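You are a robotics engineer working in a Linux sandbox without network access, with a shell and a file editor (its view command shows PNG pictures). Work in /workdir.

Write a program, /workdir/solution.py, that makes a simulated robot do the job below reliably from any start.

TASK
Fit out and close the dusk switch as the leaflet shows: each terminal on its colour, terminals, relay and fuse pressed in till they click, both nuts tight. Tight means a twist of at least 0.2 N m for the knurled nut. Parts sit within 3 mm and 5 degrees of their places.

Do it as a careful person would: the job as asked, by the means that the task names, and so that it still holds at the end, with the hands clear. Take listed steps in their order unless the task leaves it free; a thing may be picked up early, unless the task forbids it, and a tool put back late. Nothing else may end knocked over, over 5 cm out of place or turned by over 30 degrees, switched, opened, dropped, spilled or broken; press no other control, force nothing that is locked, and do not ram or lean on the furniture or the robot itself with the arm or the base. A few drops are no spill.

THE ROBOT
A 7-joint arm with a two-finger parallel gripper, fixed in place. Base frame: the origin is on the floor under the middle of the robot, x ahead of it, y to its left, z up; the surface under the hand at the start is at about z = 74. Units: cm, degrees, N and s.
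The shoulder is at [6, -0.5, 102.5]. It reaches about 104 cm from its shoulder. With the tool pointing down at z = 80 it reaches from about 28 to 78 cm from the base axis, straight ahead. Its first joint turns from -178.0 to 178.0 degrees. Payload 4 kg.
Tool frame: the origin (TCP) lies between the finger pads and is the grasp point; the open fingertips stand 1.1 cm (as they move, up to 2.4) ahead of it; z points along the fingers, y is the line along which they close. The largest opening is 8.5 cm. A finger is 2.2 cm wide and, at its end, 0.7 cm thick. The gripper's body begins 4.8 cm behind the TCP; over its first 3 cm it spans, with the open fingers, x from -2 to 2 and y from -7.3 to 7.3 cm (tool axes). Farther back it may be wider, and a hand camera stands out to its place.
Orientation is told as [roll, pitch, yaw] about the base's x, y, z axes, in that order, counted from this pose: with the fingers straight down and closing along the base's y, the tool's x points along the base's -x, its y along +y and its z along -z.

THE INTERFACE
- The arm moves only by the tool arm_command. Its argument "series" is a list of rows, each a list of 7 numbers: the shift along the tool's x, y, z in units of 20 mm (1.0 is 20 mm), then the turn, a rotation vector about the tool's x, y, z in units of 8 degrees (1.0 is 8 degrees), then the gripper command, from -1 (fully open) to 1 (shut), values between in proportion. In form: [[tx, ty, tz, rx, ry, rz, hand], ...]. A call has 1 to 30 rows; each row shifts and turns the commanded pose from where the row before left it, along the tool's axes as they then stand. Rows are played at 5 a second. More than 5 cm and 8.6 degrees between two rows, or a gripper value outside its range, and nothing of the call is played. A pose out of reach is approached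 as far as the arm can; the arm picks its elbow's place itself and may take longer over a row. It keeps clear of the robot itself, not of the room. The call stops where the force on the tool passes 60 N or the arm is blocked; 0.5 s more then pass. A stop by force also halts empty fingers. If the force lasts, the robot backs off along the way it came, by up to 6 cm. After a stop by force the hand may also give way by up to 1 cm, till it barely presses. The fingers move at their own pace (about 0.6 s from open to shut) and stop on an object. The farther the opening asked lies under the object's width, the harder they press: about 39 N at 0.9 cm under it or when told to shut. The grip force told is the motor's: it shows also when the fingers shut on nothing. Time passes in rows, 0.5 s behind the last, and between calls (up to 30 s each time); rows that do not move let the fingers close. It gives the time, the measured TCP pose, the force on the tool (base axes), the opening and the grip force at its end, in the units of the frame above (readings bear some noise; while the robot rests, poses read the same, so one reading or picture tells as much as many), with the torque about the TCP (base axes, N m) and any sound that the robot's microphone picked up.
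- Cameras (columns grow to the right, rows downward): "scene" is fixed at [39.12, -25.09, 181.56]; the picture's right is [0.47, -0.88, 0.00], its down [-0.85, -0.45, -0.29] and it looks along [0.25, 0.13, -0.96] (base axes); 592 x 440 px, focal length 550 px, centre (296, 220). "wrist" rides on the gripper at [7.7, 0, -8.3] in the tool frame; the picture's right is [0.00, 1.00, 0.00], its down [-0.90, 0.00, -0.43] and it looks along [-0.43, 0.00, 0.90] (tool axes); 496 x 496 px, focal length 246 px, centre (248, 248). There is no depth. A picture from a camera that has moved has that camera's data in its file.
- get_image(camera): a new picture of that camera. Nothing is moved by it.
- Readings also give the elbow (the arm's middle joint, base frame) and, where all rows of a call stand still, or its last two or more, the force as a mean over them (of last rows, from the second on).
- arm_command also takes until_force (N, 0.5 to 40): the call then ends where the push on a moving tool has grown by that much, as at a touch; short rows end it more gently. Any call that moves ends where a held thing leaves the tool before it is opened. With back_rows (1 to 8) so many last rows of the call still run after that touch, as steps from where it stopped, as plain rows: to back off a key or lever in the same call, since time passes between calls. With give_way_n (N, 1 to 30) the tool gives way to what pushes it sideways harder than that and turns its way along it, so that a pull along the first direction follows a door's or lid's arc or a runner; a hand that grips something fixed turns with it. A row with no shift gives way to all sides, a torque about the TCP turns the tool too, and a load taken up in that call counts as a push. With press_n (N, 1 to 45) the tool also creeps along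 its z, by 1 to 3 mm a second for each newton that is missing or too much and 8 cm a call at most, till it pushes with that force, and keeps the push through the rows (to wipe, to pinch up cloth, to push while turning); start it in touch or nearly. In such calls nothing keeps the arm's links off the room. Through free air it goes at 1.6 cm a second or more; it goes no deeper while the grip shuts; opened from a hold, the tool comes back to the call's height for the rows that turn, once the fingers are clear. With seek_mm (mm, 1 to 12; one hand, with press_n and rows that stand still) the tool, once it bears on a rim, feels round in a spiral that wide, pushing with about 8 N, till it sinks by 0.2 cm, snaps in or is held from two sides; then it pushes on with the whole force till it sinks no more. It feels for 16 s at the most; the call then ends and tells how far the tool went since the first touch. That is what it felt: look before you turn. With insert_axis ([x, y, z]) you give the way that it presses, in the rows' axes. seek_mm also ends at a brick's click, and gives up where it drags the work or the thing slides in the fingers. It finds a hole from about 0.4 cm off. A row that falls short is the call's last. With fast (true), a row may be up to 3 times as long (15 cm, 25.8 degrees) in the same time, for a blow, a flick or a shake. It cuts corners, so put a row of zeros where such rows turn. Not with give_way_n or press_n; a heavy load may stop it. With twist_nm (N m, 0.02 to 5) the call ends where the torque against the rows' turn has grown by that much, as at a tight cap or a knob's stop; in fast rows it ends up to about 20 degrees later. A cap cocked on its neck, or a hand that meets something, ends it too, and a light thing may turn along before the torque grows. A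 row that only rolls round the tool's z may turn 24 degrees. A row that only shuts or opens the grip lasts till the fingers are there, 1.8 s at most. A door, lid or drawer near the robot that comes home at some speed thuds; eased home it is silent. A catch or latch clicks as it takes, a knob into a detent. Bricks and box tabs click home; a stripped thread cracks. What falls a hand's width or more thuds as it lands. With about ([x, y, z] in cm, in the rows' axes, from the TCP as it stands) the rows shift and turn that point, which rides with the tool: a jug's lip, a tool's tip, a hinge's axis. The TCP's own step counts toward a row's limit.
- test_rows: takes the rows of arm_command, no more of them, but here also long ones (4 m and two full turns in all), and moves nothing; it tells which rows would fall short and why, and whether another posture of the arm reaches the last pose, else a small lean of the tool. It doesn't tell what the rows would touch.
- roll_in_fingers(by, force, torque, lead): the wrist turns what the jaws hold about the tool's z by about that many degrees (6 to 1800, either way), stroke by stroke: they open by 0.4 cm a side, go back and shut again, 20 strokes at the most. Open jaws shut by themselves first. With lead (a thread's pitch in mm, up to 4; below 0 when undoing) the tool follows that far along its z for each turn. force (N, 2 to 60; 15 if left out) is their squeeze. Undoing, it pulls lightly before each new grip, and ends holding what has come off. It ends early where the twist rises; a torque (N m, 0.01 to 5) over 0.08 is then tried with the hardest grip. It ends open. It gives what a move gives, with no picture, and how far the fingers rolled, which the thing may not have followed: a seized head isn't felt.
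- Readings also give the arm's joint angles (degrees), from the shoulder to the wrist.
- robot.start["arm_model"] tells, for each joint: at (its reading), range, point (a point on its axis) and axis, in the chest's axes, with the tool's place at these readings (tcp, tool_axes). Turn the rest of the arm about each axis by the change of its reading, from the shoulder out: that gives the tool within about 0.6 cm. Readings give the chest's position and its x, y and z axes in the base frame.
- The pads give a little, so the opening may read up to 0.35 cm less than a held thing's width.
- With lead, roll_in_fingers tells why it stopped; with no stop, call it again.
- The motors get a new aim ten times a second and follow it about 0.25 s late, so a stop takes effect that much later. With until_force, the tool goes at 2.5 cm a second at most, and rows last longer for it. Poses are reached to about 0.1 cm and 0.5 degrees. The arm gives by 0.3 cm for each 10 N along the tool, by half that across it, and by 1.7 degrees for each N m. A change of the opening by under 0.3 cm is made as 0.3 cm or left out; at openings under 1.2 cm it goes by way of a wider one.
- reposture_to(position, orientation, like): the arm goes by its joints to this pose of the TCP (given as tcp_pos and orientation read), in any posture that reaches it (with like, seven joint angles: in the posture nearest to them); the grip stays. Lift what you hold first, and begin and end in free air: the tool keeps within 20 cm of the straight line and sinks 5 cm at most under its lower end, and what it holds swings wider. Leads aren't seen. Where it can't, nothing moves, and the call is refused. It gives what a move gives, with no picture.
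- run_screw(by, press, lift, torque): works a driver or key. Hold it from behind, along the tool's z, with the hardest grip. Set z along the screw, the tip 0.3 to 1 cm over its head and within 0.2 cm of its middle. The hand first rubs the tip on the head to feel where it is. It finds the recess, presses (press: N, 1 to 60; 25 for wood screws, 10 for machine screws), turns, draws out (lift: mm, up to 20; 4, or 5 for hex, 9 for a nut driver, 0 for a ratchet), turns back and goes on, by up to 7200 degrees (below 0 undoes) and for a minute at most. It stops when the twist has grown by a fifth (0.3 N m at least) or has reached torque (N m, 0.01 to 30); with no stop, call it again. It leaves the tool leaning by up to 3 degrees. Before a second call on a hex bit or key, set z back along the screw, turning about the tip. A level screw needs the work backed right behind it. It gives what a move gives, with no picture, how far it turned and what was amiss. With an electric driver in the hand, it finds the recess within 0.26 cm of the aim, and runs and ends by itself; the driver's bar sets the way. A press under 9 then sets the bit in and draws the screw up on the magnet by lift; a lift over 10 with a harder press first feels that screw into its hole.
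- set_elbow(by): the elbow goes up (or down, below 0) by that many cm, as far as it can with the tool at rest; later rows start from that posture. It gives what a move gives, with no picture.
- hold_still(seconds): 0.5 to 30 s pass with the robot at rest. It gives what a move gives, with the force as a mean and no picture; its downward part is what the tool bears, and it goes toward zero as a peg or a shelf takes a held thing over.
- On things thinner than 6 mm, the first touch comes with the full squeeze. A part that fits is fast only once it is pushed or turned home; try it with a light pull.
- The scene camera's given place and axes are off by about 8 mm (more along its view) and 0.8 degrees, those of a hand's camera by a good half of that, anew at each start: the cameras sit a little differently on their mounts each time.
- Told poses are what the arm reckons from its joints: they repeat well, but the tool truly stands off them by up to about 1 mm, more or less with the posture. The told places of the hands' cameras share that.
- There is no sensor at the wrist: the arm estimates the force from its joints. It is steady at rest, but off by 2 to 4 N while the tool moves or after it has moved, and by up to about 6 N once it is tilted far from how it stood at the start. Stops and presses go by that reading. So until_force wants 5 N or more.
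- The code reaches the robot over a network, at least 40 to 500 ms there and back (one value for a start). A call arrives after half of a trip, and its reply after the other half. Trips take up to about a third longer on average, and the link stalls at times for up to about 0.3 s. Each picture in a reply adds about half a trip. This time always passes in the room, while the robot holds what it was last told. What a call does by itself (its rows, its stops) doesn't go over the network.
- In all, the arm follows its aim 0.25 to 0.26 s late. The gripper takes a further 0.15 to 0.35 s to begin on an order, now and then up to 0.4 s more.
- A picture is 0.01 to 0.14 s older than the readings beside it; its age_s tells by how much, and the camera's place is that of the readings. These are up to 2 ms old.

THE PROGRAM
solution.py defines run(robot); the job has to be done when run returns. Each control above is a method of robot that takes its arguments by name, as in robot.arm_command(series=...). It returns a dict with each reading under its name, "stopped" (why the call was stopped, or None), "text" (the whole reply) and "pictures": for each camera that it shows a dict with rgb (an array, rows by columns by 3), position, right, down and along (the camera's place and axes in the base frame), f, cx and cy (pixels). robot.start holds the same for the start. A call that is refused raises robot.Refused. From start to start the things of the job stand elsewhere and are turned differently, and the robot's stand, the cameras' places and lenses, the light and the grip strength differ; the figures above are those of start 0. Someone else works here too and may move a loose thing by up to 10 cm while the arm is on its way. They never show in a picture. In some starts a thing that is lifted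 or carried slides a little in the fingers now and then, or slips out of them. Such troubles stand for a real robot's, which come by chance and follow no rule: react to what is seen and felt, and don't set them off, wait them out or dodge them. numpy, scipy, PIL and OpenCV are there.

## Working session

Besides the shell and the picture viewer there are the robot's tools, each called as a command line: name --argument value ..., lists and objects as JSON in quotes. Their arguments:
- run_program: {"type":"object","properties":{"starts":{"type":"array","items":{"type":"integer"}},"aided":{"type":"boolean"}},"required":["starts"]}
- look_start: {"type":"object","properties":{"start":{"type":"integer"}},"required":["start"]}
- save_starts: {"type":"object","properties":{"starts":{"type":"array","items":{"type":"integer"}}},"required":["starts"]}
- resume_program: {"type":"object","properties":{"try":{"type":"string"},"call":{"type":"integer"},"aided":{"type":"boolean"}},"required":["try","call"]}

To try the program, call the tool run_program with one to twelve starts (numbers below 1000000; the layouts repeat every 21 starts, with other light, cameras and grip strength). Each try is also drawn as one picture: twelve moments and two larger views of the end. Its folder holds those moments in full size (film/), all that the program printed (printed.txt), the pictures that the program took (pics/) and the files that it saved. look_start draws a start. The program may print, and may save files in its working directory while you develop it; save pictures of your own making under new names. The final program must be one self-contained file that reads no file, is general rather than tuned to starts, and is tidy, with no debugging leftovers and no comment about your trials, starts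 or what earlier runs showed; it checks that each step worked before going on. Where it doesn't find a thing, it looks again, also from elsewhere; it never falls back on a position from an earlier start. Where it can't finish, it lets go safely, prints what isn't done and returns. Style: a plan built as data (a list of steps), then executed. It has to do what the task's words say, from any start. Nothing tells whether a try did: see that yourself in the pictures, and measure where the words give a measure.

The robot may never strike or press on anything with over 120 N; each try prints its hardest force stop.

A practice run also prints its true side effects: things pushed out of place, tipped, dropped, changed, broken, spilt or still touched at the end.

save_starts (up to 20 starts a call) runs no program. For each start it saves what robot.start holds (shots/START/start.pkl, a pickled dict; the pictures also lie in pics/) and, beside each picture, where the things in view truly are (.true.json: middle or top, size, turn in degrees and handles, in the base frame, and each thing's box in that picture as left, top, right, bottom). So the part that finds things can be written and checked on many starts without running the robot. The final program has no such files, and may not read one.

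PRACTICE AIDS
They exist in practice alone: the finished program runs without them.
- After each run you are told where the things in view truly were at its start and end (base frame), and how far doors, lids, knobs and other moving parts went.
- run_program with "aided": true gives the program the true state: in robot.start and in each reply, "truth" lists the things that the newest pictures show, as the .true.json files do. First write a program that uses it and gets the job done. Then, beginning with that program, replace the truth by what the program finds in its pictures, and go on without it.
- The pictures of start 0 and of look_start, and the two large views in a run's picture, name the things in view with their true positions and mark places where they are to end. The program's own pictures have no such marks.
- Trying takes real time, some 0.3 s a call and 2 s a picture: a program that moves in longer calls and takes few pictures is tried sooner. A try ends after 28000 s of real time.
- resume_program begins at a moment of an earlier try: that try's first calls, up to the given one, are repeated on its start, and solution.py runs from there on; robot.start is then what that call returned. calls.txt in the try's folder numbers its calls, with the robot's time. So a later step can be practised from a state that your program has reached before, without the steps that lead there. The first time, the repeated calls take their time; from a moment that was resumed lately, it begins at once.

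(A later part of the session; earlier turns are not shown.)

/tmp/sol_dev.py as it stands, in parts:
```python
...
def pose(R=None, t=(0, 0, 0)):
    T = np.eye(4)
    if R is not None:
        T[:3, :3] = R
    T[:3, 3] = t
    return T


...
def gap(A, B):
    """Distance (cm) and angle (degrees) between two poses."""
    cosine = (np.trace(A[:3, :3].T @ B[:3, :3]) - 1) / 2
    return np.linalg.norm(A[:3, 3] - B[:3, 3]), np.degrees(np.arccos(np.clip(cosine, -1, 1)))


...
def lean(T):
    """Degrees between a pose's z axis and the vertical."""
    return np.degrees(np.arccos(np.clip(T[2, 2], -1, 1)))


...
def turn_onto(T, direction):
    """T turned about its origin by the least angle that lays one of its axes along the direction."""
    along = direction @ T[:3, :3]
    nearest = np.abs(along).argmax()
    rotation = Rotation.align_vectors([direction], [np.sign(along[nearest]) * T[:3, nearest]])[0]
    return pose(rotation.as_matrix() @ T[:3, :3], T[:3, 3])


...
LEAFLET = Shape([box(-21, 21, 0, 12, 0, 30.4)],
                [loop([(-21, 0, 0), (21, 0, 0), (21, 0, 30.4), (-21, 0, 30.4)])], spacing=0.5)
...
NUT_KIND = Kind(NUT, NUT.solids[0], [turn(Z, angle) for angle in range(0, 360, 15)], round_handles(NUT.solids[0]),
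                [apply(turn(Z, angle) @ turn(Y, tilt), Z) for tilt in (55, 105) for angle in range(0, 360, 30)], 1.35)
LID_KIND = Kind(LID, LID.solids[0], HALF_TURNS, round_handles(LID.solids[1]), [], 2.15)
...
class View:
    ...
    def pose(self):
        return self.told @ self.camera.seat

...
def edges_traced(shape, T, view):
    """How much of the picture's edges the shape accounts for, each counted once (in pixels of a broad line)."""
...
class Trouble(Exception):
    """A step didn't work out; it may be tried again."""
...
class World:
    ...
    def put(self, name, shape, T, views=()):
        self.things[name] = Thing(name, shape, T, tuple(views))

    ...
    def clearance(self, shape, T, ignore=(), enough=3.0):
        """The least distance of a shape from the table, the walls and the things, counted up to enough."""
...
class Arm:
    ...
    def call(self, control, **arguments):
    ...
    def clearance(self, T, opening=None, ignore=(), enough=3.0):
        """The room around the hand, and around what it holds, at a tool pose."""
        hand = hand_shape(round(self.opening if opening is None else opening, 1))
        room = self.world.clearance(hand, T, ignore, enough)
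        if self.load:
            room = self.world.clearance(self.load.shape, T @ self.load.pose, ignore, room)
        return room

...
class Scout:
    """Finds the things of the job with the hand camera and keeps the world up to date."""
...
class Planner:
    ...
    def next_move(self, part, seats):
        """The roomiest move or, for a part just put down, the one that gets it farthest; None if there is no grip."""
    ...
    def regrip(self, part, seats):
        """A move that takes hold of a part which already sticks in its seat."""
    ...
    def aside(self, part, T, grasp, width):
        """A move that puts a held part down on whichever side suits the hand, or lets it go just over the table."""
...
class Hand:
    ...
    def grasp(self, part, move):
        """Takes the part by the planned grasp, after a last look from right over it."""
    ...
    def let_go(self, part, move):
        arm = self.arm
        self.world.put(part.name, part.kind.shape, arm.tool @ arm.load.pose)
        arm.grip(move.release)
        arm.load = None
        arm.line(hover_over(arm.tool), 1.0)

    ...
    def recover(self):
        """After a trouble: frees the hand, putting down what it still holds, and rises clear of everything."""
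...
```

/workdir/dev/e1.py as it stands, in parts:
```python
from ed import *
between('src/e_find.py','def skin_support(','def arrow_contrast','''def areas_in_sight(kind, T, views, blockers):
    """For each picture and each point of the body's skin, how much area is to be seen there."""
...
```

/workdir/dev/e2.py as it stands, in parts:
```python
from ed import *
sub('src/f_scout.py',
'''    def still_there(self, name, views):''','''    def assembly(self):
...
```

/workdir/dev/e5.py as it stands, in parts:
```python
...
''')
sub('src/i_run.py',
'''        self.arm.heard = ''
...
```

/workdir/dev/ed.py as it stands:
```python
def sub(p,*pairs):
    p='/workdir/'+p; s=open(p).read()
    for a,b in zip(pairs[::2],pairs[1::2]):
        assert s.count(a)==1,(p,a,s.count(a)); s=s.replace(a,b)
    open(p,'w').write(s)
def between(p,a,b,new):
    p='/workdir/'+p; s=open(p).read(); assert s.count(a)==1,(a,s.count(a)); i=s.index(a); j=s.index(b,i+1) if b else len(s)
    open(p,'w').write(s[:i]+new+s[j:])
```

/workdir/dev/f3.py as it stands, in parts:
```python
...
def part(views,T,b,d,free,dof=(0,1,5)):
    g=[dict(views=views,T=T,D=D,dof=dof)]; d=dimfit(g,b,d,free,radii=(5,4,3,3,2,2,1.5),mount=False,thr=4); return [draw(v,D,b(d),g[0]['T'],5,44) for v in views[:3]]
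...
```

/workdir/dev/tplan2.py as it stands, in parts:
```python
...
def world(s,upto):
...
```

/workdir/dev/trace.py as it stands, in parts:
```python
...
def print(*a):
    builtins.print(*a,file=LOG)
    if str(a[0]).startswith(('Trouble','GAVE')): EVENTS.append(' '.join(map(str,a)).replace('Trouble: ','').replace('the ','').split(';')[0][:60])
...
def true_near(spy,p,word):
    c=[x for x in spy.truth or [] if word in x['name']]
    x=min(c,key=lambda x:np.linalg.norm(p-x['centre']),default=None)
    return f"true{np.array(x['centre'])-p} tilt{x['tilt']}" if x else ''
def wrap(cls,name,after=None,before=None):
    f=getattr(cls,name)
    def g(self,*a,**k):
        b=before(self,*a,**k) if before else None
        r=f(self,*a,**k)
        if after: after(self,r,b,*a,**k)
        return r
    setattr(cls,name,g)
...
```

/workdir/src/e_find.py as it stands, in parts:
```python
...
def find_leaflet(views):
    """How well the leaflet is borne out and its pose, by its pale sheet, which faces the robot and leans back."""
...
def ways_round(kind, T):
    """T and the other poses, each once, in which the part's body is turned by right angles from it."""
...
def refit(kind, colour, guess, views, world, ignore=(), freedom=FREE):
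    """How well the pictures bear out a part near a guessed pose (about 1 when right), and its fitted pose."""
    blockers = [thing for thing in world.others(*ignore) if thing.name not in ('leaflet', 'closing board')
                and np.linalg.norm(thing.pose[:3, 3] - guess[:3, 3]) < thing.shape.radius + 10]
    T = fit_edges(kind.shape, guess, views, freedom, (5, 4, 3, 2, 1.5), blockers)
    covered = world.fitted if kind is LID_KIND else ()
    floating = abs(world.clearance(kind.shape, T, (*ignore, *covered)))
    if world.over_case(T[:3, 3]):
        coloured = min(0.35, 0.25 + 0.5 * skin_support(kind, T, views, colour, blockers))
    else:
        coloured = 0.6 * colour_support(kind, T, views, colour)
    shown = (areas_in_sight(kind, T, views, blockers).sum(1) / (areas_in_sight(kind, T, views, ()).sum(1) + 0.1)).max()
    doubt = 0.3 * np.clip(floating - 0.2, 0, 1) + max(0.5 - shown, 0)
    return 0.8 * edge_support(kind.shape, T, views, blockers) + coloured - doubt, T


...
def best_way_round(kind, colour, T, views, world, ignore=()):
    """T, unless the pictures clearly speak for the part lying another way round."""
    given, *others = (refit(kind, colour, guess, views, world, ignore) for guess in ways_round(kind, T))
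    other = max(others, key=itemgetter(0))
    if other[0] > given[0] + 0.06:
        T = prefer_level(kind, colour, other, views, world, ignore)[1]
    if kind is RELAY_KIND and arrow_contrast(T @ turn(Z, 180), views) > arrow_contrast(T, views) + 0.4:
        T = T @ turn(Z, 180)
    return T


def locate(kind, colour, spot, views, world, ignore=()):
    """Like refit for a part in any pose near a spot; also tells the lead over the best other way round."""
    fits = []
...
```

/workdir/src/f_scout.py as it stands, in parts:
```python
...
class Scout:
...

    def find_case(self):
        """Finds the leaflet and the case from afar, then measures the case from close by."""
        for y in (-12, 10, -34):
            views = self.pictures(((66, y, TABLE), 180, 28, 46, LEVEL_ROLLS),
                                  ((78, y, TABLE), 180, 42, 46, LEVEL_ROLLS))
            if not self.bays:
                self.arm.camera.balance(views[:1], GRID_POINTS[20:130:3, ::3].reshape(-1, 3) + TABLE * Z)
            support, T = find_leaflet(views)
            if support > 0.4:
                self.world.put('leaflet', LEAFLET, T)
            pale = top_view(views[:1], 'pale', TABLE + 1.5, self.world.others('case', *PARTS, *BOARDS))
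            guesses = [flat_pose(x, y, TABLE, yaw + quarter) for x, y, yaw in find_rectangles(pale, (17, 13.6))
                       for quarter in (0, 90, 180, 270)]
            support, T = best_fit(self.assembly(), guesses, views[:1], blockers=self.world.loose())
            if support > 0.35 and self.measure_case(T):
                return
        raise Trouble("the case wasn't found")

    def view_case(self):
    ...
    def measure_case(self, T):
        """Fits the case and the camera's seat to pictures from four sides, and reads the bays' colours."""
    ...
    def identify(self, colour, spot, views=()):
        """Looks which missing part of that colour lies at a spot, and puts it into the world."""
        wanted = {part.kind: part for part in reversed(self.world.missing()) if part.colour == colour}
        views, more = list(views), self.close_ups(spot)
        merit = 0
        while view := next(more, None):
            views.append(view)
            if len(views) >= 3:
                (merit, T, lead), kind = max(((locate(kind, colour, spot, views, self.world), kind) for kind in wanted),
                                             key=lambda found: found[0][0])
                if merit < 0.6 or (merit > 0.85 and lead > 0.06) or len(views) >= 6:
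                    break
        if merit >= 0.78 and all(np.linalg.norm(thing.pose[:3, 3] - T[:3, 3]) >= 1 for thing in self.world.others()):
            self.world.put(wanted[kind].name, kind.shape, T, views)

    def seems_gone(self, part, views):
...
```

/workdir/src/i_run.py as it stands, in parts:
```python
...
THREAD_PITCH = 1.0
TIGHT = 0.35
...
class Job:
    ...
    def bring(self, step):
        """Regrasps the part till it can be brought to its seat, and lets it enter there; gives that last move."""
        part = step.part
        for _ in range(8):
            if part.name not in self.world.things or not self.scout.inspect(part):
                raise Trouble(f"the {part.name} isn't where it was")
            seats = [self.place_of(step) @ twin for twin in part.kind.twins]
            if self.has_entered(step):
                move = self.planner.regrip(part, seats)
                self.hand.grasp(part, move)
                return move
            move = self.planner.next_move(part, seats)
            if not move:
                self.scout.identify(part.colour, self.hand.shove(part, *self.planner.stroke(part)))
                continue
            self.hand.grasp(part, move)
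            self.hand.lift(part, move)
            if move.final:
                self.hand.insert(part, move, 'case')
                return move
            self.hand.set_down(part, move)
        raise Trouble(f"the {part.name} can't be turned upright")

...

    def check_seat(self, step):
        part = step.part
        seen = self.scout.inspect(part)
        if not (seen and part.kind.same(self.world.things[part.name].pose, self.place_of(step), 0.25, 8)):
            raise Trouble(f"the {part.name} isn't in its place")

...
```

```bash
cd /workdir; cat src/g_plan.py; sed -n 366,381p runs/036_start102/log.txt | cut -c1-330
```

```text
# ----------------------------------------------------------------------------- choosing grasps
# Play on each side of the open fingers and room around the hand, the most generous first.
MARGINS = ((0.6, 0.4), (0.45, 0.25), (0.3, 0.12), (0.2, 0.08))
TIGHTEST = (0.12, 0.04)
MISS = 0.15
STEEPEST = 66
EASY = 2.5


@dataclass
class Move:
    """Takes a part by a grasp (the tool's pose in its frame) to a goal, with the openings before and after.

    A final move ends in the part's seat. A pinch holds the part anyhow, and only serves to fetch it.
    """
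    grasp: np.ndarray
    width: float
    opening: float
    release: float
    goal: np.ndarray
    final: bool = False
    pinch: bool = False


def way_up(tool):
    """The steepest way up that stays between the fingers."""
    return unit(Z - tool[2, 1] * tool[:3, 1])


def hover_over(tool):
    """The pose from which the hand comes to a grasp, with the part in the camera's sight."""
    return shift(3 * way_up(tool)) @ tool @ shift(0, 0, -2.5)


def pinches(kind, T):
    """Tool poses that close on a part from any side, and their widths; the squarest and deepest first."""
    middle, found = apply(T, kind.body[:3]), []
    points = apply(T, kind.shape.probes) - middle
    rolls = [sign * angle for angle in (5, 10, 16, 24, 33, 43) for sign in (-1, 1)]
    for yaw, roll, pitch in itertools.product(range(0, 360, 10), (0, *rolls), (0, -20, 20, -40, 40)):
        aim = turn(Z, yaw) @ DOWN @ turn(X, roll) @ turn(Y, pitch)
        local, askew = points @ aim[:3, :3], np.arccos(min(1, np.abs(aim[:3, 1] @ T[:3, :3]).max()))
        for side, reach in itertools.product((0, -0.6, 0.6, -1.2, 1.2), (np.inf, 0.7, 0.45)):
            near = np.abs(local[:, 0] - side) < 1.3
            near &= local[:, 2] < local[near, 2].min() + reach
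            width = np.ptp(local[near, 1])
            across, along = local[near & (np.abs(local[:, 0] - side) < 1.0), 1:].T
            if not len(across) or not max(0.7, width - 0.2) < np.ptp(across) < WIDE_OPEN - 1.2:
                continue
            first_touch = max(along[across < across.min() + 0.3].min(), along[across > across.max() - 0.3].min())
            for overlap in (1.2, 0.8, 0.55, 0.3):
                if first_touch + overlap < local[near, 2].min() + reach - 0.1:
                    depth = first_touch + overlap - fingertip(width)
                    tool = aim @ shift(side, (across.min() + across.max()) / 2, depth)
                    cost = 3 * askew - 0.6 * overlap + abs(pitch) / 100 + 0.4 * abs(side) + 0.5 * (reach < np.inf)
                    found.append((cost, shift(middle) @ tool, width))
    _, tools, widths = zip(*sorted(found, key=itemgetter(0)))
    return np.array(tools), np.array(widths)


def touch_at_random(kind, T, direction, opening):
    """A tool pose in which a fingertip, coming from above or from a side, just misses a part's body; or None."""
    points = apply(T, np.r_[kind.skin[0], outline(kind.body)[:, 0]])
    bearing, yaw = RANDOM.uniform(0, 360, 2)
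    aim = turn(Z, bearing) @ turn(Y, 30 * RANDOM.uniform() ** 2) @ turn(Z, yaw) @ DOWN
    start = np.r_[T[:2, 3] + RANDOM.uniform(-1.2, 1.2, 2), points[:, 2].max() - RANDOM.uniform(0.3, 1.2)]
    tool = shift(start - 4 * direction) @ aim @ shift(0, -opening / 2 - 0.3, -fingertip(opening))
    for _ in range(8):
        away = hand_shape(opening).distance(apply(inv(tool), points)).min() - MISS
        tool = shift(away * direction) @ tool
    return tool if abs(away) < 0.03 else None


class Planner:
    """Finds the next move that brings a part nearer to its seat: to it, onto its feet, or to a better place."""

    def __init__(self, arm):
        self.kinematics, self.world = arm.kinematics, arm.world
        self.failed_grips, self.used_spots = [], []
        self.known_fits, self.spots = {}, []

    def next_move(self, part, seats):
        """The roomiest move or, for a part just put down, the one that gets it farthest; None if there is no grip."""
        T = self.world.things[part.name].pose
        T = shift(0, 0, max(0, TABLE - apply(T, part.kind.shape.corners)[:, 2].min())) @ T
        self.prepare(part, T)
        stands = self.stands(part)
        at_seat = next((margin for margin in MARGINS for seat in seats[:2]
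                        if self.transfer(part, seat, [seat], margin, margin, final=True)), None)
        if not at_seat:
            raise Trouble(f"the hand has no room at the {part.name}'s place")

        def seating(margin, start):
            return self.transfer(part, start, seats, margin, at_seat, final=True)

        def standing(margin, start):
            return self.transfer(part, start, stands, margin, margin, functools.partial(seating, margin))

        def bedding(margin, start, ahead=True):
            onward = functools.partial(standing, margin) if ahead else None
            moves = (self.transfer(part, start, beds, margin, margin, onward) for beds in self.beds(part, start))
            return next(filter(None, moves), None)

        ways = seating, standing, bedding
        options = list(itertools.product(MARGINS[:-1], ways))
        if self.used_spots and np.linalg.norm(self.used_spots[-1] - T[:3, 3]) < 1.5:
            options.sort(key=lambda option: ways.index(option[1]))
        move = next(filter(None, (way(margin, T) for margin, way in options)), None)
        return move or bedding(MARGINS[1], T, ahead=False) or self.fetch(part, T)

    def regrip(self, part, seats):
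        """A move that takes hold of a part which already sticks in its seat."""
        T = self.world.things[part.name].pose
        self.prepare(part, T)
        self.failed_grips.clear()
        seat = min(seats, key=lambda seat: gap(T, seat)[1])
        for margin in MARGINS:
            if move := self.transfer(part, T, [seat], margin, margin, final=True):
                return move
        raise Trouble(f"the hand has no room at the {part.name}'s place")

    def prepare(self, part, T):
        """Forgets what was worked out for an earlier state of the table, and chooses free spots, off its edge."""
        places = np.array([(x, self.world.middle[1] + y, TABLE) for x in range(33, 60, 3) for y in range(-39, 40, 3)])
        clear = np.min([thing.shape.distance(apply(inv(thing.pose), places + Z))
                        for thing in self.world.others(part.name)], 0)
        merit = (np.minimum(clear - part.kind.shape.high[:2].max(), 8)
                 - 0.03 * np.linalg.norm(places - T[:3, 3], axis=1)
                 - 0.2 * np.abs(np.linalg.norm(places[:, :2], axis=1) - 48) - 0.4 * np.maximum(39 - places[:, 0], 0)
                 - 2 * sum(np.linalg.norm(places - spot, axis=1) < 6 for spot in self.used_spots[:-1]))
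        self.known_fits, self.spots = {}, []
        for spot in places[np.argsort(-merit)]:
            if len(self.spots) < 4 and all(np.linalg.norm(spot - other) > 9 for other in self.spots):
                self.spots.append(spot)

    def effort(self, tool):
        return self.kinematics.effort(shift(3 * Z) @ hover_over(tool), tool)

    def put_down(self, part, goals, grasp, width):
        """The goal at which the hand can most easily let go of a part held by that grasp, or None."""
        ranked = sorted((self.effort(goal @ grasp) + (lean(goal @ grasp @ DOWN) / 45) ** 2 + k / 100, k)
                        for k, goal in enumerate(goals))
        return next((goals[k] for cost, k in ranked
                     if cost < 2 * EASY and self.hand_fits(part, goals[k] @ grasp, width, MARGINS[2])), None)

    def tips_are_free(self, part, tools, openings):
        """A quick first test of many tool poses: whether the ends of the fingers are outside of everything."""
        local = np.array([np.c_[np.full(len(tools), x), side * (openings / 2 + y), fingertip(openings)]
                          for x in (-1.1, 0, 1.1) for y in (0, 0.72) for side in (-1, 1)])
        free = np.ones(len(tools), bool)
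        for points in np.einsum('nij,knj->kni', tools[:, :3, :3], local) + tools[:, :3, 3]:
            free &= points[:, 2] > TABLE
            for thing in self.world.others(part.name):
                free[free] = thing.shape.distance(apply(inv(thing.pose), points[free])) > 0
        return free

    def fetch(self, part, T):
        """A move that pinches a part which can't be grasped squarely, and puts it down at a free spot as it lies."""
        if len(self.failed_grips) > 2:
            return None
        goals = self.rests(part, pose(T[:3, :3]), range(0, 360, 30))
        tools, widths = pinches(part.kind, T)
        for margins in (MARGINS[1::2], [TIGHTEST]):
            free = self.tips_are_free(part, tools, widths + 2 * margins[-1][0])
            for (tool, width), margin in itertools.product(zip(tools[free], widths[free]), margins):
                if self.can_grip(part, tool, width, margin):
                    goal = self.put_down(part, goals, inv(T) @ tool, width)
                    if goal is not None:
                        return Move(inv(T) @ tool, width, width + 2 * margin[0], width + 0.6, goal, pinch=True)
        return None

    def ways_to_room(self, part):
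        """Level shifts of a part, the most promising first: those after which more pinches are free.

        Ways on which it has to ride up or tip count less, as it may stick and take the case along; for that
        event, ways that would bring the case back to where it stood count more.
        """
        T, ranked = self.world.things[part.name].pose, []
        tools, widths = (every[::8] for every in pinches(part.kind, T))
        homeward = self.world.middle - self.world.things['case'].pose[:3, 3]
        for length, bearing in itertools.product((0.7, 1.3, 2), range(0, 360, 15)):
            way = apply(turn(Z, bearing), length * X)
            for rise in (0, length / 2, length):
                path = (shift(k * way + (0.2 + k * rise) * Z) @ T for k in (0.25, 0.5, 1))
                if all(self.world.clearance(part.kind.shape, place, [part.name]) > -0.05 for place in path):
                    freed = self.tips_are_free(part, shift(way + rise * Z) @ tools, widths + 0.6).sum()
                    ranked.append((np.log(1 + freed) - 2 * rise + 0.3 * way @ homeward + 0.6 * RANDOM.normal(), way))
                    break
        return [way for _, way in sorted(ranked, key=itemgetter(0), reverse=True)]

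    def stroke(self, part):
        """An opening and two tool poses between which a fingertip pushes or drags a part to where it has more room."""
        T = self.world.things[part.name].pose
        self.failed_grips.clear()
        for way in self.ways_to_room(part):
            for direction, _, opening in itertools.product((unit(way), -Z), range(100), (0.0, 3.0, 5.5, 8.0)):
                tool = touch_at_random(part.kind, T, direction, opening)
                if tool is not None:
                    start, stride = shift(2 * MISS * direction * Z) @ tool, way + MISS * direction * (1, 1, 0)
                    if all(self.can_grip(part, shift(k * stride) @ start, opening, (0, 0.08)) for k in (0, 1, 0.5)):
                        return opening, start, shift(stride) @ start
        raise Trouble(f'there is no way to grip the {part.name}')

    def aside(self, part, T, grasp, width):
        """A move that puts a held part down on whichever side suits the hand, or lets it go just over the table."""
        self.prepare(part, T)
        goals = [] if part.kind is FUSE_KIND else self.stands(part)
        goals += [*itertools.chain(*self.beds(part, T)), *self.rests(part, pose(T[:3, :3]), range(0, 360, 45))]
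        for height in (0, 0.4, 1, 2.5):
            goal = self.put_down(part, [shift(height * Z) @ goal for goal in goals], grasp, width)
            if goal is not None:
                return Move(grasp, width, width + 0.6, width + 0.6, goal, pinch=True)
        raise Trouble(f'there is no place to put the {part.name} down')

    def rests(self, part, stance, yaws):
        """Poses in which the part rests on the free spots, turned by yaws from the robot's line of sight."""
        height = -apply(stance, part.kind.shape.corners)[:, 2].min()
        poses = [shift(spot + height * Z) @ turn(Z, heading(spot) + yaw) @ stance
                 for spot in self.spots for yaw in yaws]
        return [T for T in poses if self.world.clearance(part.kind.shape, shift(Z) @ T, [part.name]) > 0.9]

    def stands(self, part):
        """Poses in which the part stands upright; the fuse does so only in the board's slot."""
        if part.kind is FUSE_KIND:
            board = self.world.things.get('electrics board')
            return [board.pose @ FUSE_POCKET @ twin for twin in part.kind.twins] if board else []
        return self.rests(part, np.eye(4), range(0, 360, 30))

    def beds(self, part, T):
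        """For each side that the part can lie on, its present one first: poses with its top to the left or right."""
        for side in sorted(part.kind.sides, key=lambda side: -T[2, :3] @ side):
            top = unit(Z - side[2] * side)
            yield self.rests(part, pose(np.array([top, np.cross(side, top), side])), (100, -100, 125, -125, 75, -75))

    def candidates(self, part, start, goal, final):
        """Indices of the grasps that keep the hand over the table at both poses, the most promising first."""
        grasps = part.kind.grasps
        cost = -grasps.firmness
        for T, steepest in ((start, STEEPEST), (goal, 1 if final else STEEPEST)):
            rows = T[2] @ grasps.tools
            leans = np.degrees(np.arccos(np.clip(-rows[:, 2], -1, 1)))
            floor = max(apply(T, part.kind.shape.corners)[:, 2].min(), TABLE)
            allowed = leans < steepest
            for width in np.unique(grasps.widths):
                these = allowed & (grasps.widths == width)
                lowest = (rows[these, :3] @ hand_shape(round(width, 1)).corners.T).min(1) + rows[these, 3]
                allowed[these] = lowest > floor + 0.13
            cost = np.where(allowed, cost + 0.25 * (leans / 60) ** 2, np.inf)
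        return np.argsort(cost)[:np.isfinite(cost).sum()]

    def hand_fits(self, part, tool, width, margin):
        """Whether the hand, shut on the part and open, has room at a pose and on its way there."""
        key = (tool.tobytes(), margin)
        if key not in self.known_fits:
            play, room = margin
            raised, hover = shift(room * way_up(tool)) @ tool, hover_over(tool)
            places = [(raised, room), (tool, min(room, 0.08))]
            places += [(shift(k * (hover - raised)[:3, 3]) @ raised, room) for k in (0.3, 0.6, 1)]
            hands = [hand_shape(round(opening, 1)) for opening in (width + 2 * play, width)]
            self.known_fits[key] = all(self.world.clearance(hand, T, [part.name], least) >= least
                                       for T, least in places for hand in hands)
        return self.known_fits[key]

    def can_grip(self, part, tool, width, margin):
        return (not any(np.less(gap(tool, failed), (1, 12)).all() for failed in self.failed_grips)
                and self.hand_fits(part, tool, width, margin) and self.effort(tool) < EASY)

    def transfer(self, part, start, goals, margin, goal_margin, onward=None, final=False):
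        """The best move from a pose to one of some goals that all have the same side up, or None."""
        grasps = part.kind.grasps
        efforts, prospects = {}, {}

        def effort(k, tool):
            key = (k, *np.round(tool[:3, :3], 2).ravel())
            if key not in efforts:
                efforts[key] = self.effort(tool)
            return efforts[key]

        def has_prospects(k):
            if k not in prospects:
                prospects[k] = onward is None or onward(goals[k]) is not None
            return prospects[k]

        for index in self.candidates(part, start, goals[0], final)[:2500] if goals else ():
            grasp, width = grasps.tools[index], grasps.widths[index]
            if effort(None, start @ grasp) > EASY or not self.can_grip(part, start @ grasp, width, margin):
                continue
            ranked = sorted((effort(k, goal @ grasp) + gap(start, goal)[1] / 500 + k / 100, k)
                            for k, goal in enumerate(goals))
            for k in (k for cost, k in ranked if cost < EASY + 0.5 and prospects.get(k, True)):
                if self.hand_fits(part, goals[k] @ grasp, width, goal_margin) and has_prospects(k):
                    return Move(grasp, width, width + 2 * margin[0], width + 2 * goal_margin[0], goals[k], final)
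        return None
#2046 sight second nut d[-0.  0. -0.] ry0.1 e0.56 true[-0.1   0.03  0.53] tilt177/0 host d[-0.02 -0.01 -0.02] 0.0 e0.93
  goal tool [ 58.32 -10.14  83.77]
 #2050 arm_ {'until_force': 8} [ 58.3  -10.2   83.97] F [ 1. -1.  3.] w 2.52 
 #2051 roll {'by': 1800, 'force': 15, 'torque': 0.35, 'lead': 1.0} [ 58.35 -10.18  83.63] F [0. 1. 1.] w 3.84 fingers rolled: 1030.0 / strokes: 6
 #2052 roll {'by': 1800, 'force': 15, 'torque': 0.35, 'lead': 1.0} [ 58.33 -10.2   83.41] F [2. 1. 1.] w 3.84 fingers rolled: 940.0 / strokes: 6
 #2053 roll {'by': 1800, 'force': 15, 'torque': 0.35, 'lead': 1.0} [ 58.37 -10.21  83.36] F [0. 3. 1.] w 3.84 fingers rolled: 192.0 / strokes: 4 / stopped: the twist at the wrist rose to the torque asked for
 #2054 roll {'by': 1800, 'force': 15, 'torque': 0.35, 'lead': 1.0} [ 58.37 -10.22  83.36] F [1. 2. 0.] w 3.84 fingers rolled: 1.0 / strokes: 2 / stopped: the twist at the wrist rose to the torque asked for
 #2055 arm_  [ 58.37 -10.22  83.36] F [1. 2. 0.] w 3.84 
 #2056 arm_  [ 58.38 -10.2   88.92] F [ 2.  1. -2.] w 3.84 
#2064 follow 0.76/2 [0.05 0.01]
#2064 inspect second nut m0.91/2 d[0.11 0.04 0.1 ] lean180.0 incase[ 0.04 -5.63  7.4 ] yaw173.7 true[-0.08 -0.07 -0.11] tilt180
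Trouble: the second nut isn't in its place
#2092 follow 0.68/4 [0.02 0.01]
#2092 round: case support 0.83 [0.07 0.05] missing []
#2098 follow 0.79/2 [0.02 0.01]
#2098 inspect second nut m0.92/2 d[ 0.02  0.01 -0.09] lean180.0 incase[ 0.04 -5.63  7.32] yaw173.7 true[-0.1  -0.08 -0.03] tilt180
```

```bash
cd /workdir; sed -n 169,369p src/d_arm.py; cat dev/build.py dev/xres.py
```

```text
class Arm:
    """Moves the tool and keeps the newest readings."""

    def __init__(self, robot, world):
        self.robot, self.world = robot, world
        self.kinematics = Kinematics(robot.start, world)
        self.camera = Camera()
        self.reading = robot.start
        self.asked = WIDE_OPEN
        self.load = None
        self.heard = ''
        self.bumps = 0

    @property
    def tool(self):
        R = Rotation.from_euler('xyz', self.reading['orientation'], degrees=True).as_matrix()
        return pose(R, self.reading['tcp_pos']) @ DOWN

    @property
    def opening(self):
        return self.reading['gripper_width']

    @property
    def clicked(self):
        """Whether something has snapped home, and not come out again, since the sounds were last forgotten."""
        return self.heard.rfind('snap') > self.heard.rfind('pop')

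    @property
    def joints(self):
        return np.array(self.reading['joint angles'])

    def call(self, control, **arguments):
        try:
            self.reading = getattr(self.robot, control)(**arguments)
        except self.robot.Refused as refusal:
            raise NoWay(f'{control} was refused: {refusal}') from refusal
        self.heard += str(self.reading.get('heard', ''))
        self.bumps += 'passed its limit' in str(self.reading['stopped'])
        return self.reading

    def play(self, rows, **options):
        """Plays rows of six numbers (cm and degrees in the tool's axes) with the present grip."""
        grip = float(np.clip(1 - 2 * self.asked / WIDE_OPEN, -1, 1))
        series = [[float(v) for v in np.asarray(row) / (2, 2, 2, 8, 8, 8)] + [grip] for row in rows]
        return self.call('arm_command', series=series, **options)

    def rest(self, rows=2, **options):
        return self.play(np.zeros((rows, 6)), **options)

    def grip(self, opening):
        self.asked = float(np.clip(opening, 0, WIDE_OPEN))
        return self.rest(4)

    def line(self, T, step=2.5, **options):
        """Goes straight to a pose by steps of at most that many cm; tells whether it went without a stop."""
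        now = self.tool
        distance, angle = gap(now, T)
        count = int(np.clip(np.ceil(max(distance / step, angle / 5)), 1, 30))
        twist = Rotation.from_matrix(now[:3, :3].T @ T[:3, :3]).as_rotvec() / count
        stride = now[:3, :3].T @ (T[:3, 3] - now[:3, 3]) / count
        rows = [np.r_[Rotation.from_rotvec(-k * twist).apply(stride), np.degrees(twist)] for k in range(count)]
        return not self.play(rows, **options)['stopped']

    def settle(self, T, tolerance=0.06, step=2.5):
        """Goes straight to a pose in free air and corrects what the joints' friction leaves over."""
        for _ in range(4):
            if not self.line(T, step):
                raise Trouble(f"the arm stopped on its way: {self.reading['stopped']}")
            distance, angle = gap(self.tool, T)
            if distance < tolerance and angle < 0.5:
                break
        if distance > 0.3 or angle > 1.5:
            raise Trouble('the arm fell short of a pose')

    def rise(self, height):
        self.line(shift(height * Z) @ self.tool, 1.0)

    def push(self, forces, is_home):
        """Presses along the tool with one force after another till the thing is home; tells whether it is.

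        Under load the arm gives outward, which tips the thing and jams it. So each stage steers back over the
        point of the first touch, and the later ones rock about it.
        """
        touch, outward = self.tool[:3, 3], unit(self.tool[:3, 3] * (1, 1, 0)) @ self.tool[:3, :2]
        rows, steered, borne = np.zeros((len(ROCKING), 6)), np.zeros(6), 0
        for force in forces:
            if not is_home():
                rows[:, :2] = np.outer(ROCKING * (borne > 0), outward)
                rows[0, :2] += apply(inv(self.tool), touch)[:2] - OUTWARD_GIVE * (force - borne) * outward
                self.play(rows, press_n=force)
                steered, borne = steered + rows.sum(0), force
        if borne:
            self.play(np.outer([1 / 3, 1 / 3, 1 / 3, 0, 0], -steered), press_n=2)
        return is_home()

    def clearance(self, T, opening=None, ignore=(), enough=3.0):
        """The room around the hand, and around what it holds, at a tool pose."""
        hand = hand_shape(round(self.opening if opening is None else opening, 1))
        room = self.world.clearance(hand, T, ignore, enough)
        if self.load:
            room = self.world.clearance(self.load.shape, T @ self.load.pose, ignore, room)
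        return room

    def sweep_is_clear(self, q0, q1):
        """Whether the even turn of all joints from one posture to another passes through free air."""
        count = int(np.abs(q1 - q0).max() / 6) + 4
        tools = self.kinematics.forward(np.linspace(q0, q1, count))[0]
        path = tools[:, :3, 3]
        if np.linalg.norm(path - np.linspace(path[0], path[-1], count), axis=1).max() > 16:
            return False
        if path[:, 2].min() < min(path[0, 2], path[-1, 2]) - 4:
            return False
        room = min(2.5, 0.8 * self.clearance(tools[0]), 0.8 * self.clearance(tools[-1]))
        return room > 0.4 and all(self.clearance(T, enough=room) >= room for T in tools[1:-1])

    def low_routes(self, q):
        """Chains of postures from the present one to q that keep the tool on the straight way, or a little over it."""
        kinematics = self.kinematics
        postures = np.linspace(self.joints, q, int(np.abs(q - self.joints).max() / 40) + 2)
        tools = kinematics.forward(postures)[0]
        tools[:, :3, 3] = np.linspace(tools[0, :3, 3], tools[-1, :3, 3], len(tools))
        for rise, first, last in itertools.product((0, 3, 6, 10), (1, 0), (-1, None)):
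            chain = np.reshape([kinematics.exact(posture, shift(rise * Z) @ T)
                                for posture, T in zip(postures[first:last], tools[first:last])], (-1, 7))
            if (kinematics.room(chain) > 5).all() and (chain[:, 5] > 10).all():
                yield [*chain, q]

    def high_routes(self, q):
        """Chains of postures from the present one to q, the shortest first."""
        ends = []
        for posture in (self.joints, q):
            T = self.kinematics.forward(posture[None])[0][0]
            raised = [shift(0, 0, up) @ shift(-inward * unit(T[:3, 3] * (1, 1, 0))) @ T
                      for up, inward in ((7, 2), (14, 8))]
            ends.append([[]] + [[self.kinematics.exact(posture, R)] for R in raised
                                if self.kinematics.effort(R) < np.inf])
        homes = [np.array([np.clip((self.joints[0] + q[0]) / 2, -30, 30), 15, 0, 88, 0, 77, roll])
                 for roll in ((self.joints[6] + q[6]) / 2, 0)]
        for middle in ([], homes[:1], homes[1:]):
            for first, last in itertools.product(*ends):
                yield first + middle + last + [q]

    def travel(self, T, *onward):
        """Goes through free air to T, in a posture that also suits the poses that are to follow; a load is kept low."""
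        postures, costs = self.kinematics.passage((T, *onward))
        costs = costs + np.abs(postures - self.joints).max(1) / 400
        goals = [self.kinematics.exact(postures[k], T) for k in np.argsort(costs)[:min(3, np.isfinite(costs).sum())]]
        for routes, goal in itertools.product([self.low_routes] * bool(self.load) + [self.high_routes], goals):
            for route in routes(goal):
                if all(self.sweep_is_clear(a, b) for a, b in zip([self.joints] + route, route)):
                    with contextlib.suppress(NoWay):
                        for q in route:
                            self.reposture(q)
                        return
        raise NoWay('there is no free way for the arm')

    def go_home(self):
        """Goes to a posture high over the front of the table."""
        q = np.array([np.clip(heading(self.tool[:3, 3]), -30, 30), 15, 0, 88, 0, 77, self.joints[6]])
        self.reposture(q)

    def reposture(self, q):
        """Turns the joints to a posture; a long way that the robot refuses is gone in halves."""
        T = self.kinematics.forward(q[None])[0][0]
        angles = Rotation.from_matrix((T @ DOWN)[:3, :3]).as_euler('xyz', degrees=True)
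        try:
            self.call('reposture_to', position=T[:3, 3].tolist(), orientation=angles.tolist(), like=q.tolist())
        except NoWay:
            if np.abs(q - self.joints).max() < 60:
                raise
            self.reposture((q + self.joints) / 2)
            self.reposture(q)
        if self.reading['stopped'] or gap(self.tool, T)[0] > 1.5:
            raise Trouble(f"the arm didn't arrive: {self.reading['stopped']}")

    def picture(self):
        self.rest(1)
        picture = self.robot.get_image(camera='wrist')['pictures']['wrist']
        return View(picture, self.camera, self.tool, self.opening)

    def view_poses(self, point, bearing, slant, distance, rolls):
        """Tool poses from which the camera sees a point, slanted from the vertical towards a bearing."""
        towards = apply(turn(Z, bearing) @ turn(Y, slant), Z)
        eye = shift(point + distance * towards) @ turn(apply(turn(Z, bearing), Y), slant)
        aims = ((4, 0), (20, 0), (16, 22), (16, -22)) if distance < 30 else ((20, 0),)
        for roll, (pitch, side) in itertools.product(rolls, aims):
            yield eye @ turn(Z, roll) @ DOWN @ turn(Z, 90) @ turn(X, -pitch) @ turn(Y, side) @ inv(CAMERA_IN_TOOL)

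    def look(self, point, bearing, slant, distance, rolls=range(0, 360, 20)):
        """A picture of a point from about that side, or None where the arm can't get there."""
        for slant, distance in ((slant, distance), (slant, distance + 3), (0.6 * slant, distance + 5)):
            options = []
            for T in self.view_poses(np.asarray(point, float), bearing, slant, distance, rolls):
                cost = self.kinematics.effort(T) + gap(self.tool, T)[1] / 60 + (lean(T @ DOWN) / 30) ** 2
                options += [(cost, T)] if cost < np.inf else []
            for _, T in sorted(options, key=lambda option: option[0])[:25]:
                if self.clearance(T) > 2:
                    with contextlib.suppress(NoWay):
                        self.travel(T)
                        return self.picture()
        return None
import glob,sys,base64,zlib
def source(extra=()):
    return '\n\n'.join(open(f).read() for f in sorted(glob.glob('/workdir/src/*.py'))+list(extra))
if __name__=='__main__':
    st=[a for a in sys.argv[1:] if a.endswith('.pkl')]; ex=[a for a in sys.argv[1:] if a.endswith('.py')]
    s=source(ex)
    if ex: s+='\nSTATE=%r\n'%(base64.b64encode(zlib.compress(open(st[0],'rb').read())).decode() if st else None)
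    if ex: s+='ONLY=%r\n'%[a for a in sys.argv[1:] if '.' not in a]
    open('/workdir/solution.py','w').write(s)
import json
def _pic(f,cam):
    p=json.load(open(f[:-4]+'.json')); p['rgb']=cv2.imread(f)[...,::-1].copy()
    T=pose(Rotation.from_matrix(np.array([p['right'],p['down'],p['along']]).T).as_matrix(),p['position'])
    return View(p,cam,T@inv(CAMERA_IN_TOOL),1.9)
_rec=Scout.record_case
def _first(self,views=None):
    if self.record is None:
        views=[_pic(f'/workdir/runs/029_start19/pics/{n}_wrist.png',self.arm.camera) for n in RECORD]
        del self.world.things['second grommet']; self.arm.asked=4
    _rec(self,views)
Scout.record_case=_first
wrap(Hand,'grasp',lambda self,*a:setattr(self.arm.robot,'verbose',False),lambda self,part,move:setattr(self.arm.robot,'verbose',move.pinch))
wrap(Hand,'shove',lambda self,*a:setattr(self.arm.robot,'verbose',False),lambda self,*a:setattr(self.arm.robot,'verbose',True))
wrap(Hand,'narrowest',lambda self,r,b,part,o:print('narrowest',o,r))
RECORD=(935,938,941,945)
```

```bash
cd /workdir/dev; cat > e11.py <<'E'
from ed import *
sub('src/e_find.py',
'''    """How well the pictures bear out a part near a guessed pose (about 1 when right), and its fitted pose."""
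''','''    """How well the pictures bear out a part near a guessed pose (about 1 when right), and its fitted pose.

    It counts against a pose if the part floats or reaches into something; less so for the lid, which is hollow.
    """
''',
'''    covered = world.fitted if kind is LID_KIND else ()
    floating = abs(world.clearance(kind.shape, T, (*ignore, *covered)))
''','''    covered, solidity = (world.fitted, 0.5) if kind is LID_KIND else ((), 1)
    floating = solidity * abs(world.clearance(kind.shape, T, ('leaflet', *ignore, *covered)))
''',
'''    """T, unless the pictures clearly speak for the part lying another way round."""
    given, *others = (refit(kind, colour, guess, views, world, ignore) for guess in ways_round(kind, T))
    other = max(others, key=itemgetter(0))
    if other[0] > given[0] + 0.06:
''','''    """T, unless the pictures clearly speak for the part lying another way round.

    A nut's rim fits either way round, so there it also counts how much of the pictures' edges a pose accounts for.
    """
    def rating(found):
        traced = sum(edges_traced(kind.shape, found[1], view) for view in views) if kind is NUT_KIND else 0
        return found[0] + 0.6 * np.log1p(traced)

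    given, *others = (refit(kind, colour, guess, views, world, ignore) for guess in ways_round(kind, T))
    other = max(others, key=rating)
    if rating(other) > rating(given) + 0.06:
''')
sub('src/f_scout.py',
'''            support, T = find_leaflet(views)
            if support > 0.4:
                self.world.put('leaflet', LEAFLET, T)
''','''            self.place_leaflet(views)
''',
'''            if support > 0.35 and self.measure_case(T):
                return
''','''            if support > 0.35 and self.measure_case(T):
                self.place_leaflet(views)
                return
''',
'''    def find_case(self):
        """Finds the leaflet and the case from afar, then measures the case from close by."""
''','''    def place_leaflet(self, views):
        support, T = find_leaflet(views)
        if support > 0.4:
            self.world.put('leaflet', LEAFLET, T)

    def find_case(self):
        """Finds the leaflet and the case from afar, and both once more when close-ups have given the camera's seat."""
''',
'''            self.world.put(wanted[kind].name, kind.shape, T, views)
''','''            self.world.put(wanted[kind].name, kind.shape, best_way_round(kind, colour, T, views, self.world), views)
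''')
sub('src/i_run.py',
'''            move = self.planner.next_move(part, seats)
''','''            if part.kind is NUT_KIND and gap(self.world.things[part.name].pose, seats[0])[0] < 0.7:
                self.unscrew(part)
                continue
            move = self.planner.next_move(part, seats)
''',
'''    def check_seat(self, step):
''','''    def unscrew(self, part):
        """Takes off a nut that sits wrongly on its stud, and puts it aside."""
        move = self.planner.regrip(part, [turn_onto(self.world.things[part.name].pose, Z)])
        self.hand.grasp(part, move)
        for _ in range(4):
            self.arm.call('roll_in_fingers', by=-1800, force=15, torque=2 * TIGHT, lead=-THREAD_PITCH)
            if self.arm.opening < move.width + 0.25:
                self.hand.recover()
                return
        self.hand.let_go(part, move)
        raise Trouble(f"the {part.name} doesn't come off its stud")

    def check_seat(self, step):
''')
E
python3 e11.py; cd ..; for r in 037_start102 038_start100 039_start103; do ls runs/$r; head -3 runs/$r/calls.txt | cut -c1-200; wc -l runs/$r/calls.txt; done; ls runs/036_start10[023]/state*; grep -n -A4 "^DROP" runs/036_start100/log.txt | tail -8 | cut -c1-200
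```

```text
calls.txt
film
film.png
log.txt
look_1950.pkl
pics
printed.txt
solution.py
1 2.1 s reposture_to
2 3.9 s reposture_to
3 4.7 s arm_command
2042 runs/037_start102/calls.txt
calls.txt
film
film.png
log.txt
look_1291.pkl
pics
printed.txt
solution.py
1 2.1 s reposture_to
2 4.1 s reposture_to
3 5.1 s arm_command
1388 runs/038_start100/calls.txt
calls.txt
film
film.png
log.txt
look_1089.pkl
pics
printed.txt
solution.py
1 2.9 s reposture_to
2 5.0 s reposture_to
3 6.2 s arm_command
1191 runs/039_start103/calls.txt
runs/036_start100/state_1021.pkl
runs/036_start100/state_1153.pkl
runs/036_start100/state_1269.pkl
runs/036_start100/state_137.pkl
runs/036_start100/state_215.pkl
runs/036_start100/state_418.pkl
runs/036_start100/state_526.pkl
runs/036_start100/state_624.pkl
runs/036_start100/state_928.pkl
runs/036_start102/state_1038.pkl
runs/036_start102/state_135.pkl
runs/036_start102/state_1557.pkl
runs/036_start102/state_1628.pkl
runs/036_start102/state_1688.pkl
runs/036_start102/state_1826.pkl
runs/036_start102/state_1926.pkl
runs/036_start102/state_377.pkl
runs/036_start102/state_631.pkl
runs/036_start102/state_942.pkl
runs/036_start103/state_1068.pkl
runs/036_start103/state_135.pkl
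runs/036_start103/state_258.pkl
runs/036_start103/state_393.pkl
runs/036_start103/state_527.pkl
runs/036_start103/state_630.pkl
runs/036_start103/state_907.pkl
runs/036_start103/state_979.pkl
235-#1214 inspect lid m0.92/2 d[-0.02  0.03  0.05] lean10.9 incase[1.86 4.03 5.24] yaw176.6 true[-0.06  0.01  0.08] tilt11
236-#1229 follow 0.71/4 [0.04 0.04]
--
259:DROP first nut
260-Trouble: DROP first nut
261-#1366 follow 0.64/4 [0.12 0.27]
262-#1366 round: case support 0.84 [0.07 0.07] missing ['first nut']
263-#1386 identify yellow [74.8 -3.6 74.9] no
```

```bash
cd /workdir; cat >> dev/trace.py <<'E'
def after_leaflet(self,r,b,views):
    t=self.world.things.get('leaflet'); print('leaflet',t and (t.pose[:3,3],round(lean(t.pose),1)),t and true_near(self.arm.robot,t.pose[:3,3],'leaflet'))
wrap(Scout,'place_leaflet',after_leaflet)
E
python3 dev/build.py dev/trace.py dev/x1.py runs/036_start103/state_1068.pkl lid
```

```text
(no output)
```

resume_program --try "036_start103" --call 1170 --aided true

```text
start 103: the program ran to its end; ended at 2799 s after 113 calls; force stops 0; side effects: none; picture: runs/040_start103/film.png
truly, at the start (base frame, cm): dusk switch case middle [59.2, -32.4, 78.0], turned -105.0 degrees; slide-in grommet middle [60.4, -53.6, 75.9], turned 82.0 degrees; slide-in grommet middle [49.4, -51.1, 75.9], turned -50.0 degrees; sensor lid middle [67.2, -67.1, 77.6], turned 69.0 degrees; rail terminal middle [72.5, -4.4, 75.5], turned -178.0 degrees; rail terminal middle [65.4, -9.8, 75.5], turned -166.0 degrees; rail terminal middle [49.6, -19.1, 74.6], turned -37.0 degrees; plug-in relay middle [65.2, -1.7, 76.0], turned 148.0 degrees; plug-in fuse middle [76.2, 0.2, 75.3], turned 168.0 degrees; knurled nut middle [73.9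, -48.2, 75.6], turned -2.0 degrees; knurled nut middle [57.9, -48.1, 75.6], turned 34.0 degrees; electrics board middle [63.5, -8.2, 75.0], turned -97.0 degrees
truly, at the end (base frame, cm): dusk switch case middle [59.2, -32.4, 78.0], turned -105.0 degrees; slide-in grommet middle [61.1, -25.8, 77.0], turned 76.0 degrees; slide-in grommet middle [57.5, -38.9, 77.0], turned -106.0 degrees; sensor lid middle [59.2, -32.3, 80.7], turned 74.0 degrees; knurled nut middle [73.9, -48.2, 75.6], turned -2.0 degrees; knurled nut middle [57.9, -48.1, 75.6], turned 34.0 degrees; electrics board middle [63.5, -8.2, 75.0], turned -97.0 degrees
fitted 8 calls 1181 clock 2799.3 cpu 22 MB 183
lid isn't where it was
```

```bash
cd /workdir; cut -c1-170 runs/040_start103/log.txt | head -30; cat > dev/xre.py <<'E'
_rec=Scout.record_case
def _first(self,views=None):
    if self.record is None: self.find_case()
    _rec(self,views)
Scout.record_case=_first
E
python3 dev/build.py dev/trace.py dev/x1.py dev/xre.py runs/036_start100/state_1269.pkl nut
```

```text
#1089 inspect lid GONE from [ 67.17 -67.17  74.87]
Trouble: the lid isn't where it was
#1106 follow 0.79/2 [0.02 0.12]
#1106 inspect lid m0.85/2 d[-0.03  0.03  0.05] lean27.6 incase[-5.23 -2.69  3.72] yaw-175.3 true[0.06 0.08 0.04] tilt28
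#1121 follow 0.80/4 [0.08 0.12]
#1121 round: case support 0.81 [0.04 0.17] missing []
#1127 follow 0.80/2 [0.05 0.1 ]
#1127 inspect lid m0.86/2 d[ 0.04 -0.   -0.01] lean27.4 incase[-5.24 -2.68  3.77] yaw-175.3 true[0.02 0.09 0.05] tilt28
plan lid at[ 58.08 -26.59  77.76] lean27 w3.2/4.4/4.4 tilt 27>0 goal[ 59.27 -32.36  77.99] lean0 FINAL 1s
#1141 sight lid d[-0.04  0.03  0.02] ry0.1 e0.76 true[-0.02 -0.03  0.08] tilt28/28
#1145 sight lid d[-0.02  0.01 -0.  ] ry-0.1 e0.79 true[-0.03 -0.07  0.16] tilt0/0 host d[-0.03  0.04  0.  ] 0.0 e0.86
#1148 sight lid d[ 0.01 -0.    0.  ] ry0.1 e0.77 true[ 0.03 -0.1   0.15] tilt0/0 host d[-0.    0.01 -0.  ] -0.0 e0.83
#1151 sight lid d[0.   0.02 0.02] ry-0.1 e0.75 true[-0.05 -0.02  0.16] tilt1/0 host d[-0.01  0.01 -0.  ] 0.1 e0.82
  goal tool [ 59.24 -32.37  83.36]
 #1156 arm_ {'until_force': 8} [ 59.19 -32.33  83.37] F [-2. -3.  0.] w 3.16 
 #1157 arm_  [ 59.2  -32.33  83.39] F [-2. -3.  2.] w 4.35 
 #1158 arm_  [ 59.19 -32.35  88.97] F [-2. -1. -0.] w 4.35 
#1164 follow 0.77/2 [0.14 0.09]
#1164 inspect lid m0.92/2 d[ 0.05 -0.1  -0.02] lean0.0 incase[-0.06 -0.05  4.08] yaw179.8 true[-0.    0.03  0.02] tilt0
== lid #1164 clock 2743 cpu 22
```

resume_program --try "036_start100" --call 1366 --aided true

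```text
start 100: the program ran to its end; ended at 3936 s after 301 calls; force stops 0; side effects: none; picture: runs/041_start100/film.png
truly, at the start (base frame, cm): dusk switch case middle [61.5, -13.6, 78.0], turned -94.0 degrees; slide-in grommet middle [54.9, -52.2, 75.2], turned -4.0 degrees; slide-in grommet middle [43.0, -31.0, 74.6], turned 136.0 degrees; sensor lid middle [61.6, -32.8, 77.6], turned 165.0 degrees; rail terminal middle [63.3, 2.3, 75.4], turned -85.0 degrees; rail terminal middle [45.0, 9.2, 75.5], turned -37.0 degrees; rail terminal middle [70.3, 7.3, 75.5], turned -5.0 degrees; plug-in relay middle [57.5, 19.0, 76.0], turned 135.0 degrees; plug-in fuse middle [58.0, 8.1, 75.3], turned -60.0 degrees; knurled nut middle [67.4, -47.9, 75.6], turned -11.0 degrees; knurled nut middle [46.8, -47.6, 75.6], turned 89.0 degrees; closing board middle [59.0, -39.0, 74.4], turned -90.0 degrees; dusk switch leaflet middle [86.3, -14.1, 87.3], turned -90.0 degrees
truly, at the end (base frame, cm): dusk switch case middle [61.5, -13.6, 78.0], turned -94.0 degrees; sensor lid middle [61.4, -13.6, 80.7], turned 86.0 degrees; knurled nut middle [67.1, -14.0, 81.5], turned 44.0 degrees; knurled nut middle [55.9, -13.2, 81.5], turned 150.0 degrees; closing board middle [59.0, -39.0, 74.4], turned -90.0 degrees; electrics board middle [56.6, 13.1, 75.0], turned -85.0 degrees
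fitted 10 calls 1570 clock 3935.9 cpu 43 MB 234
first nut isn't where it was
```

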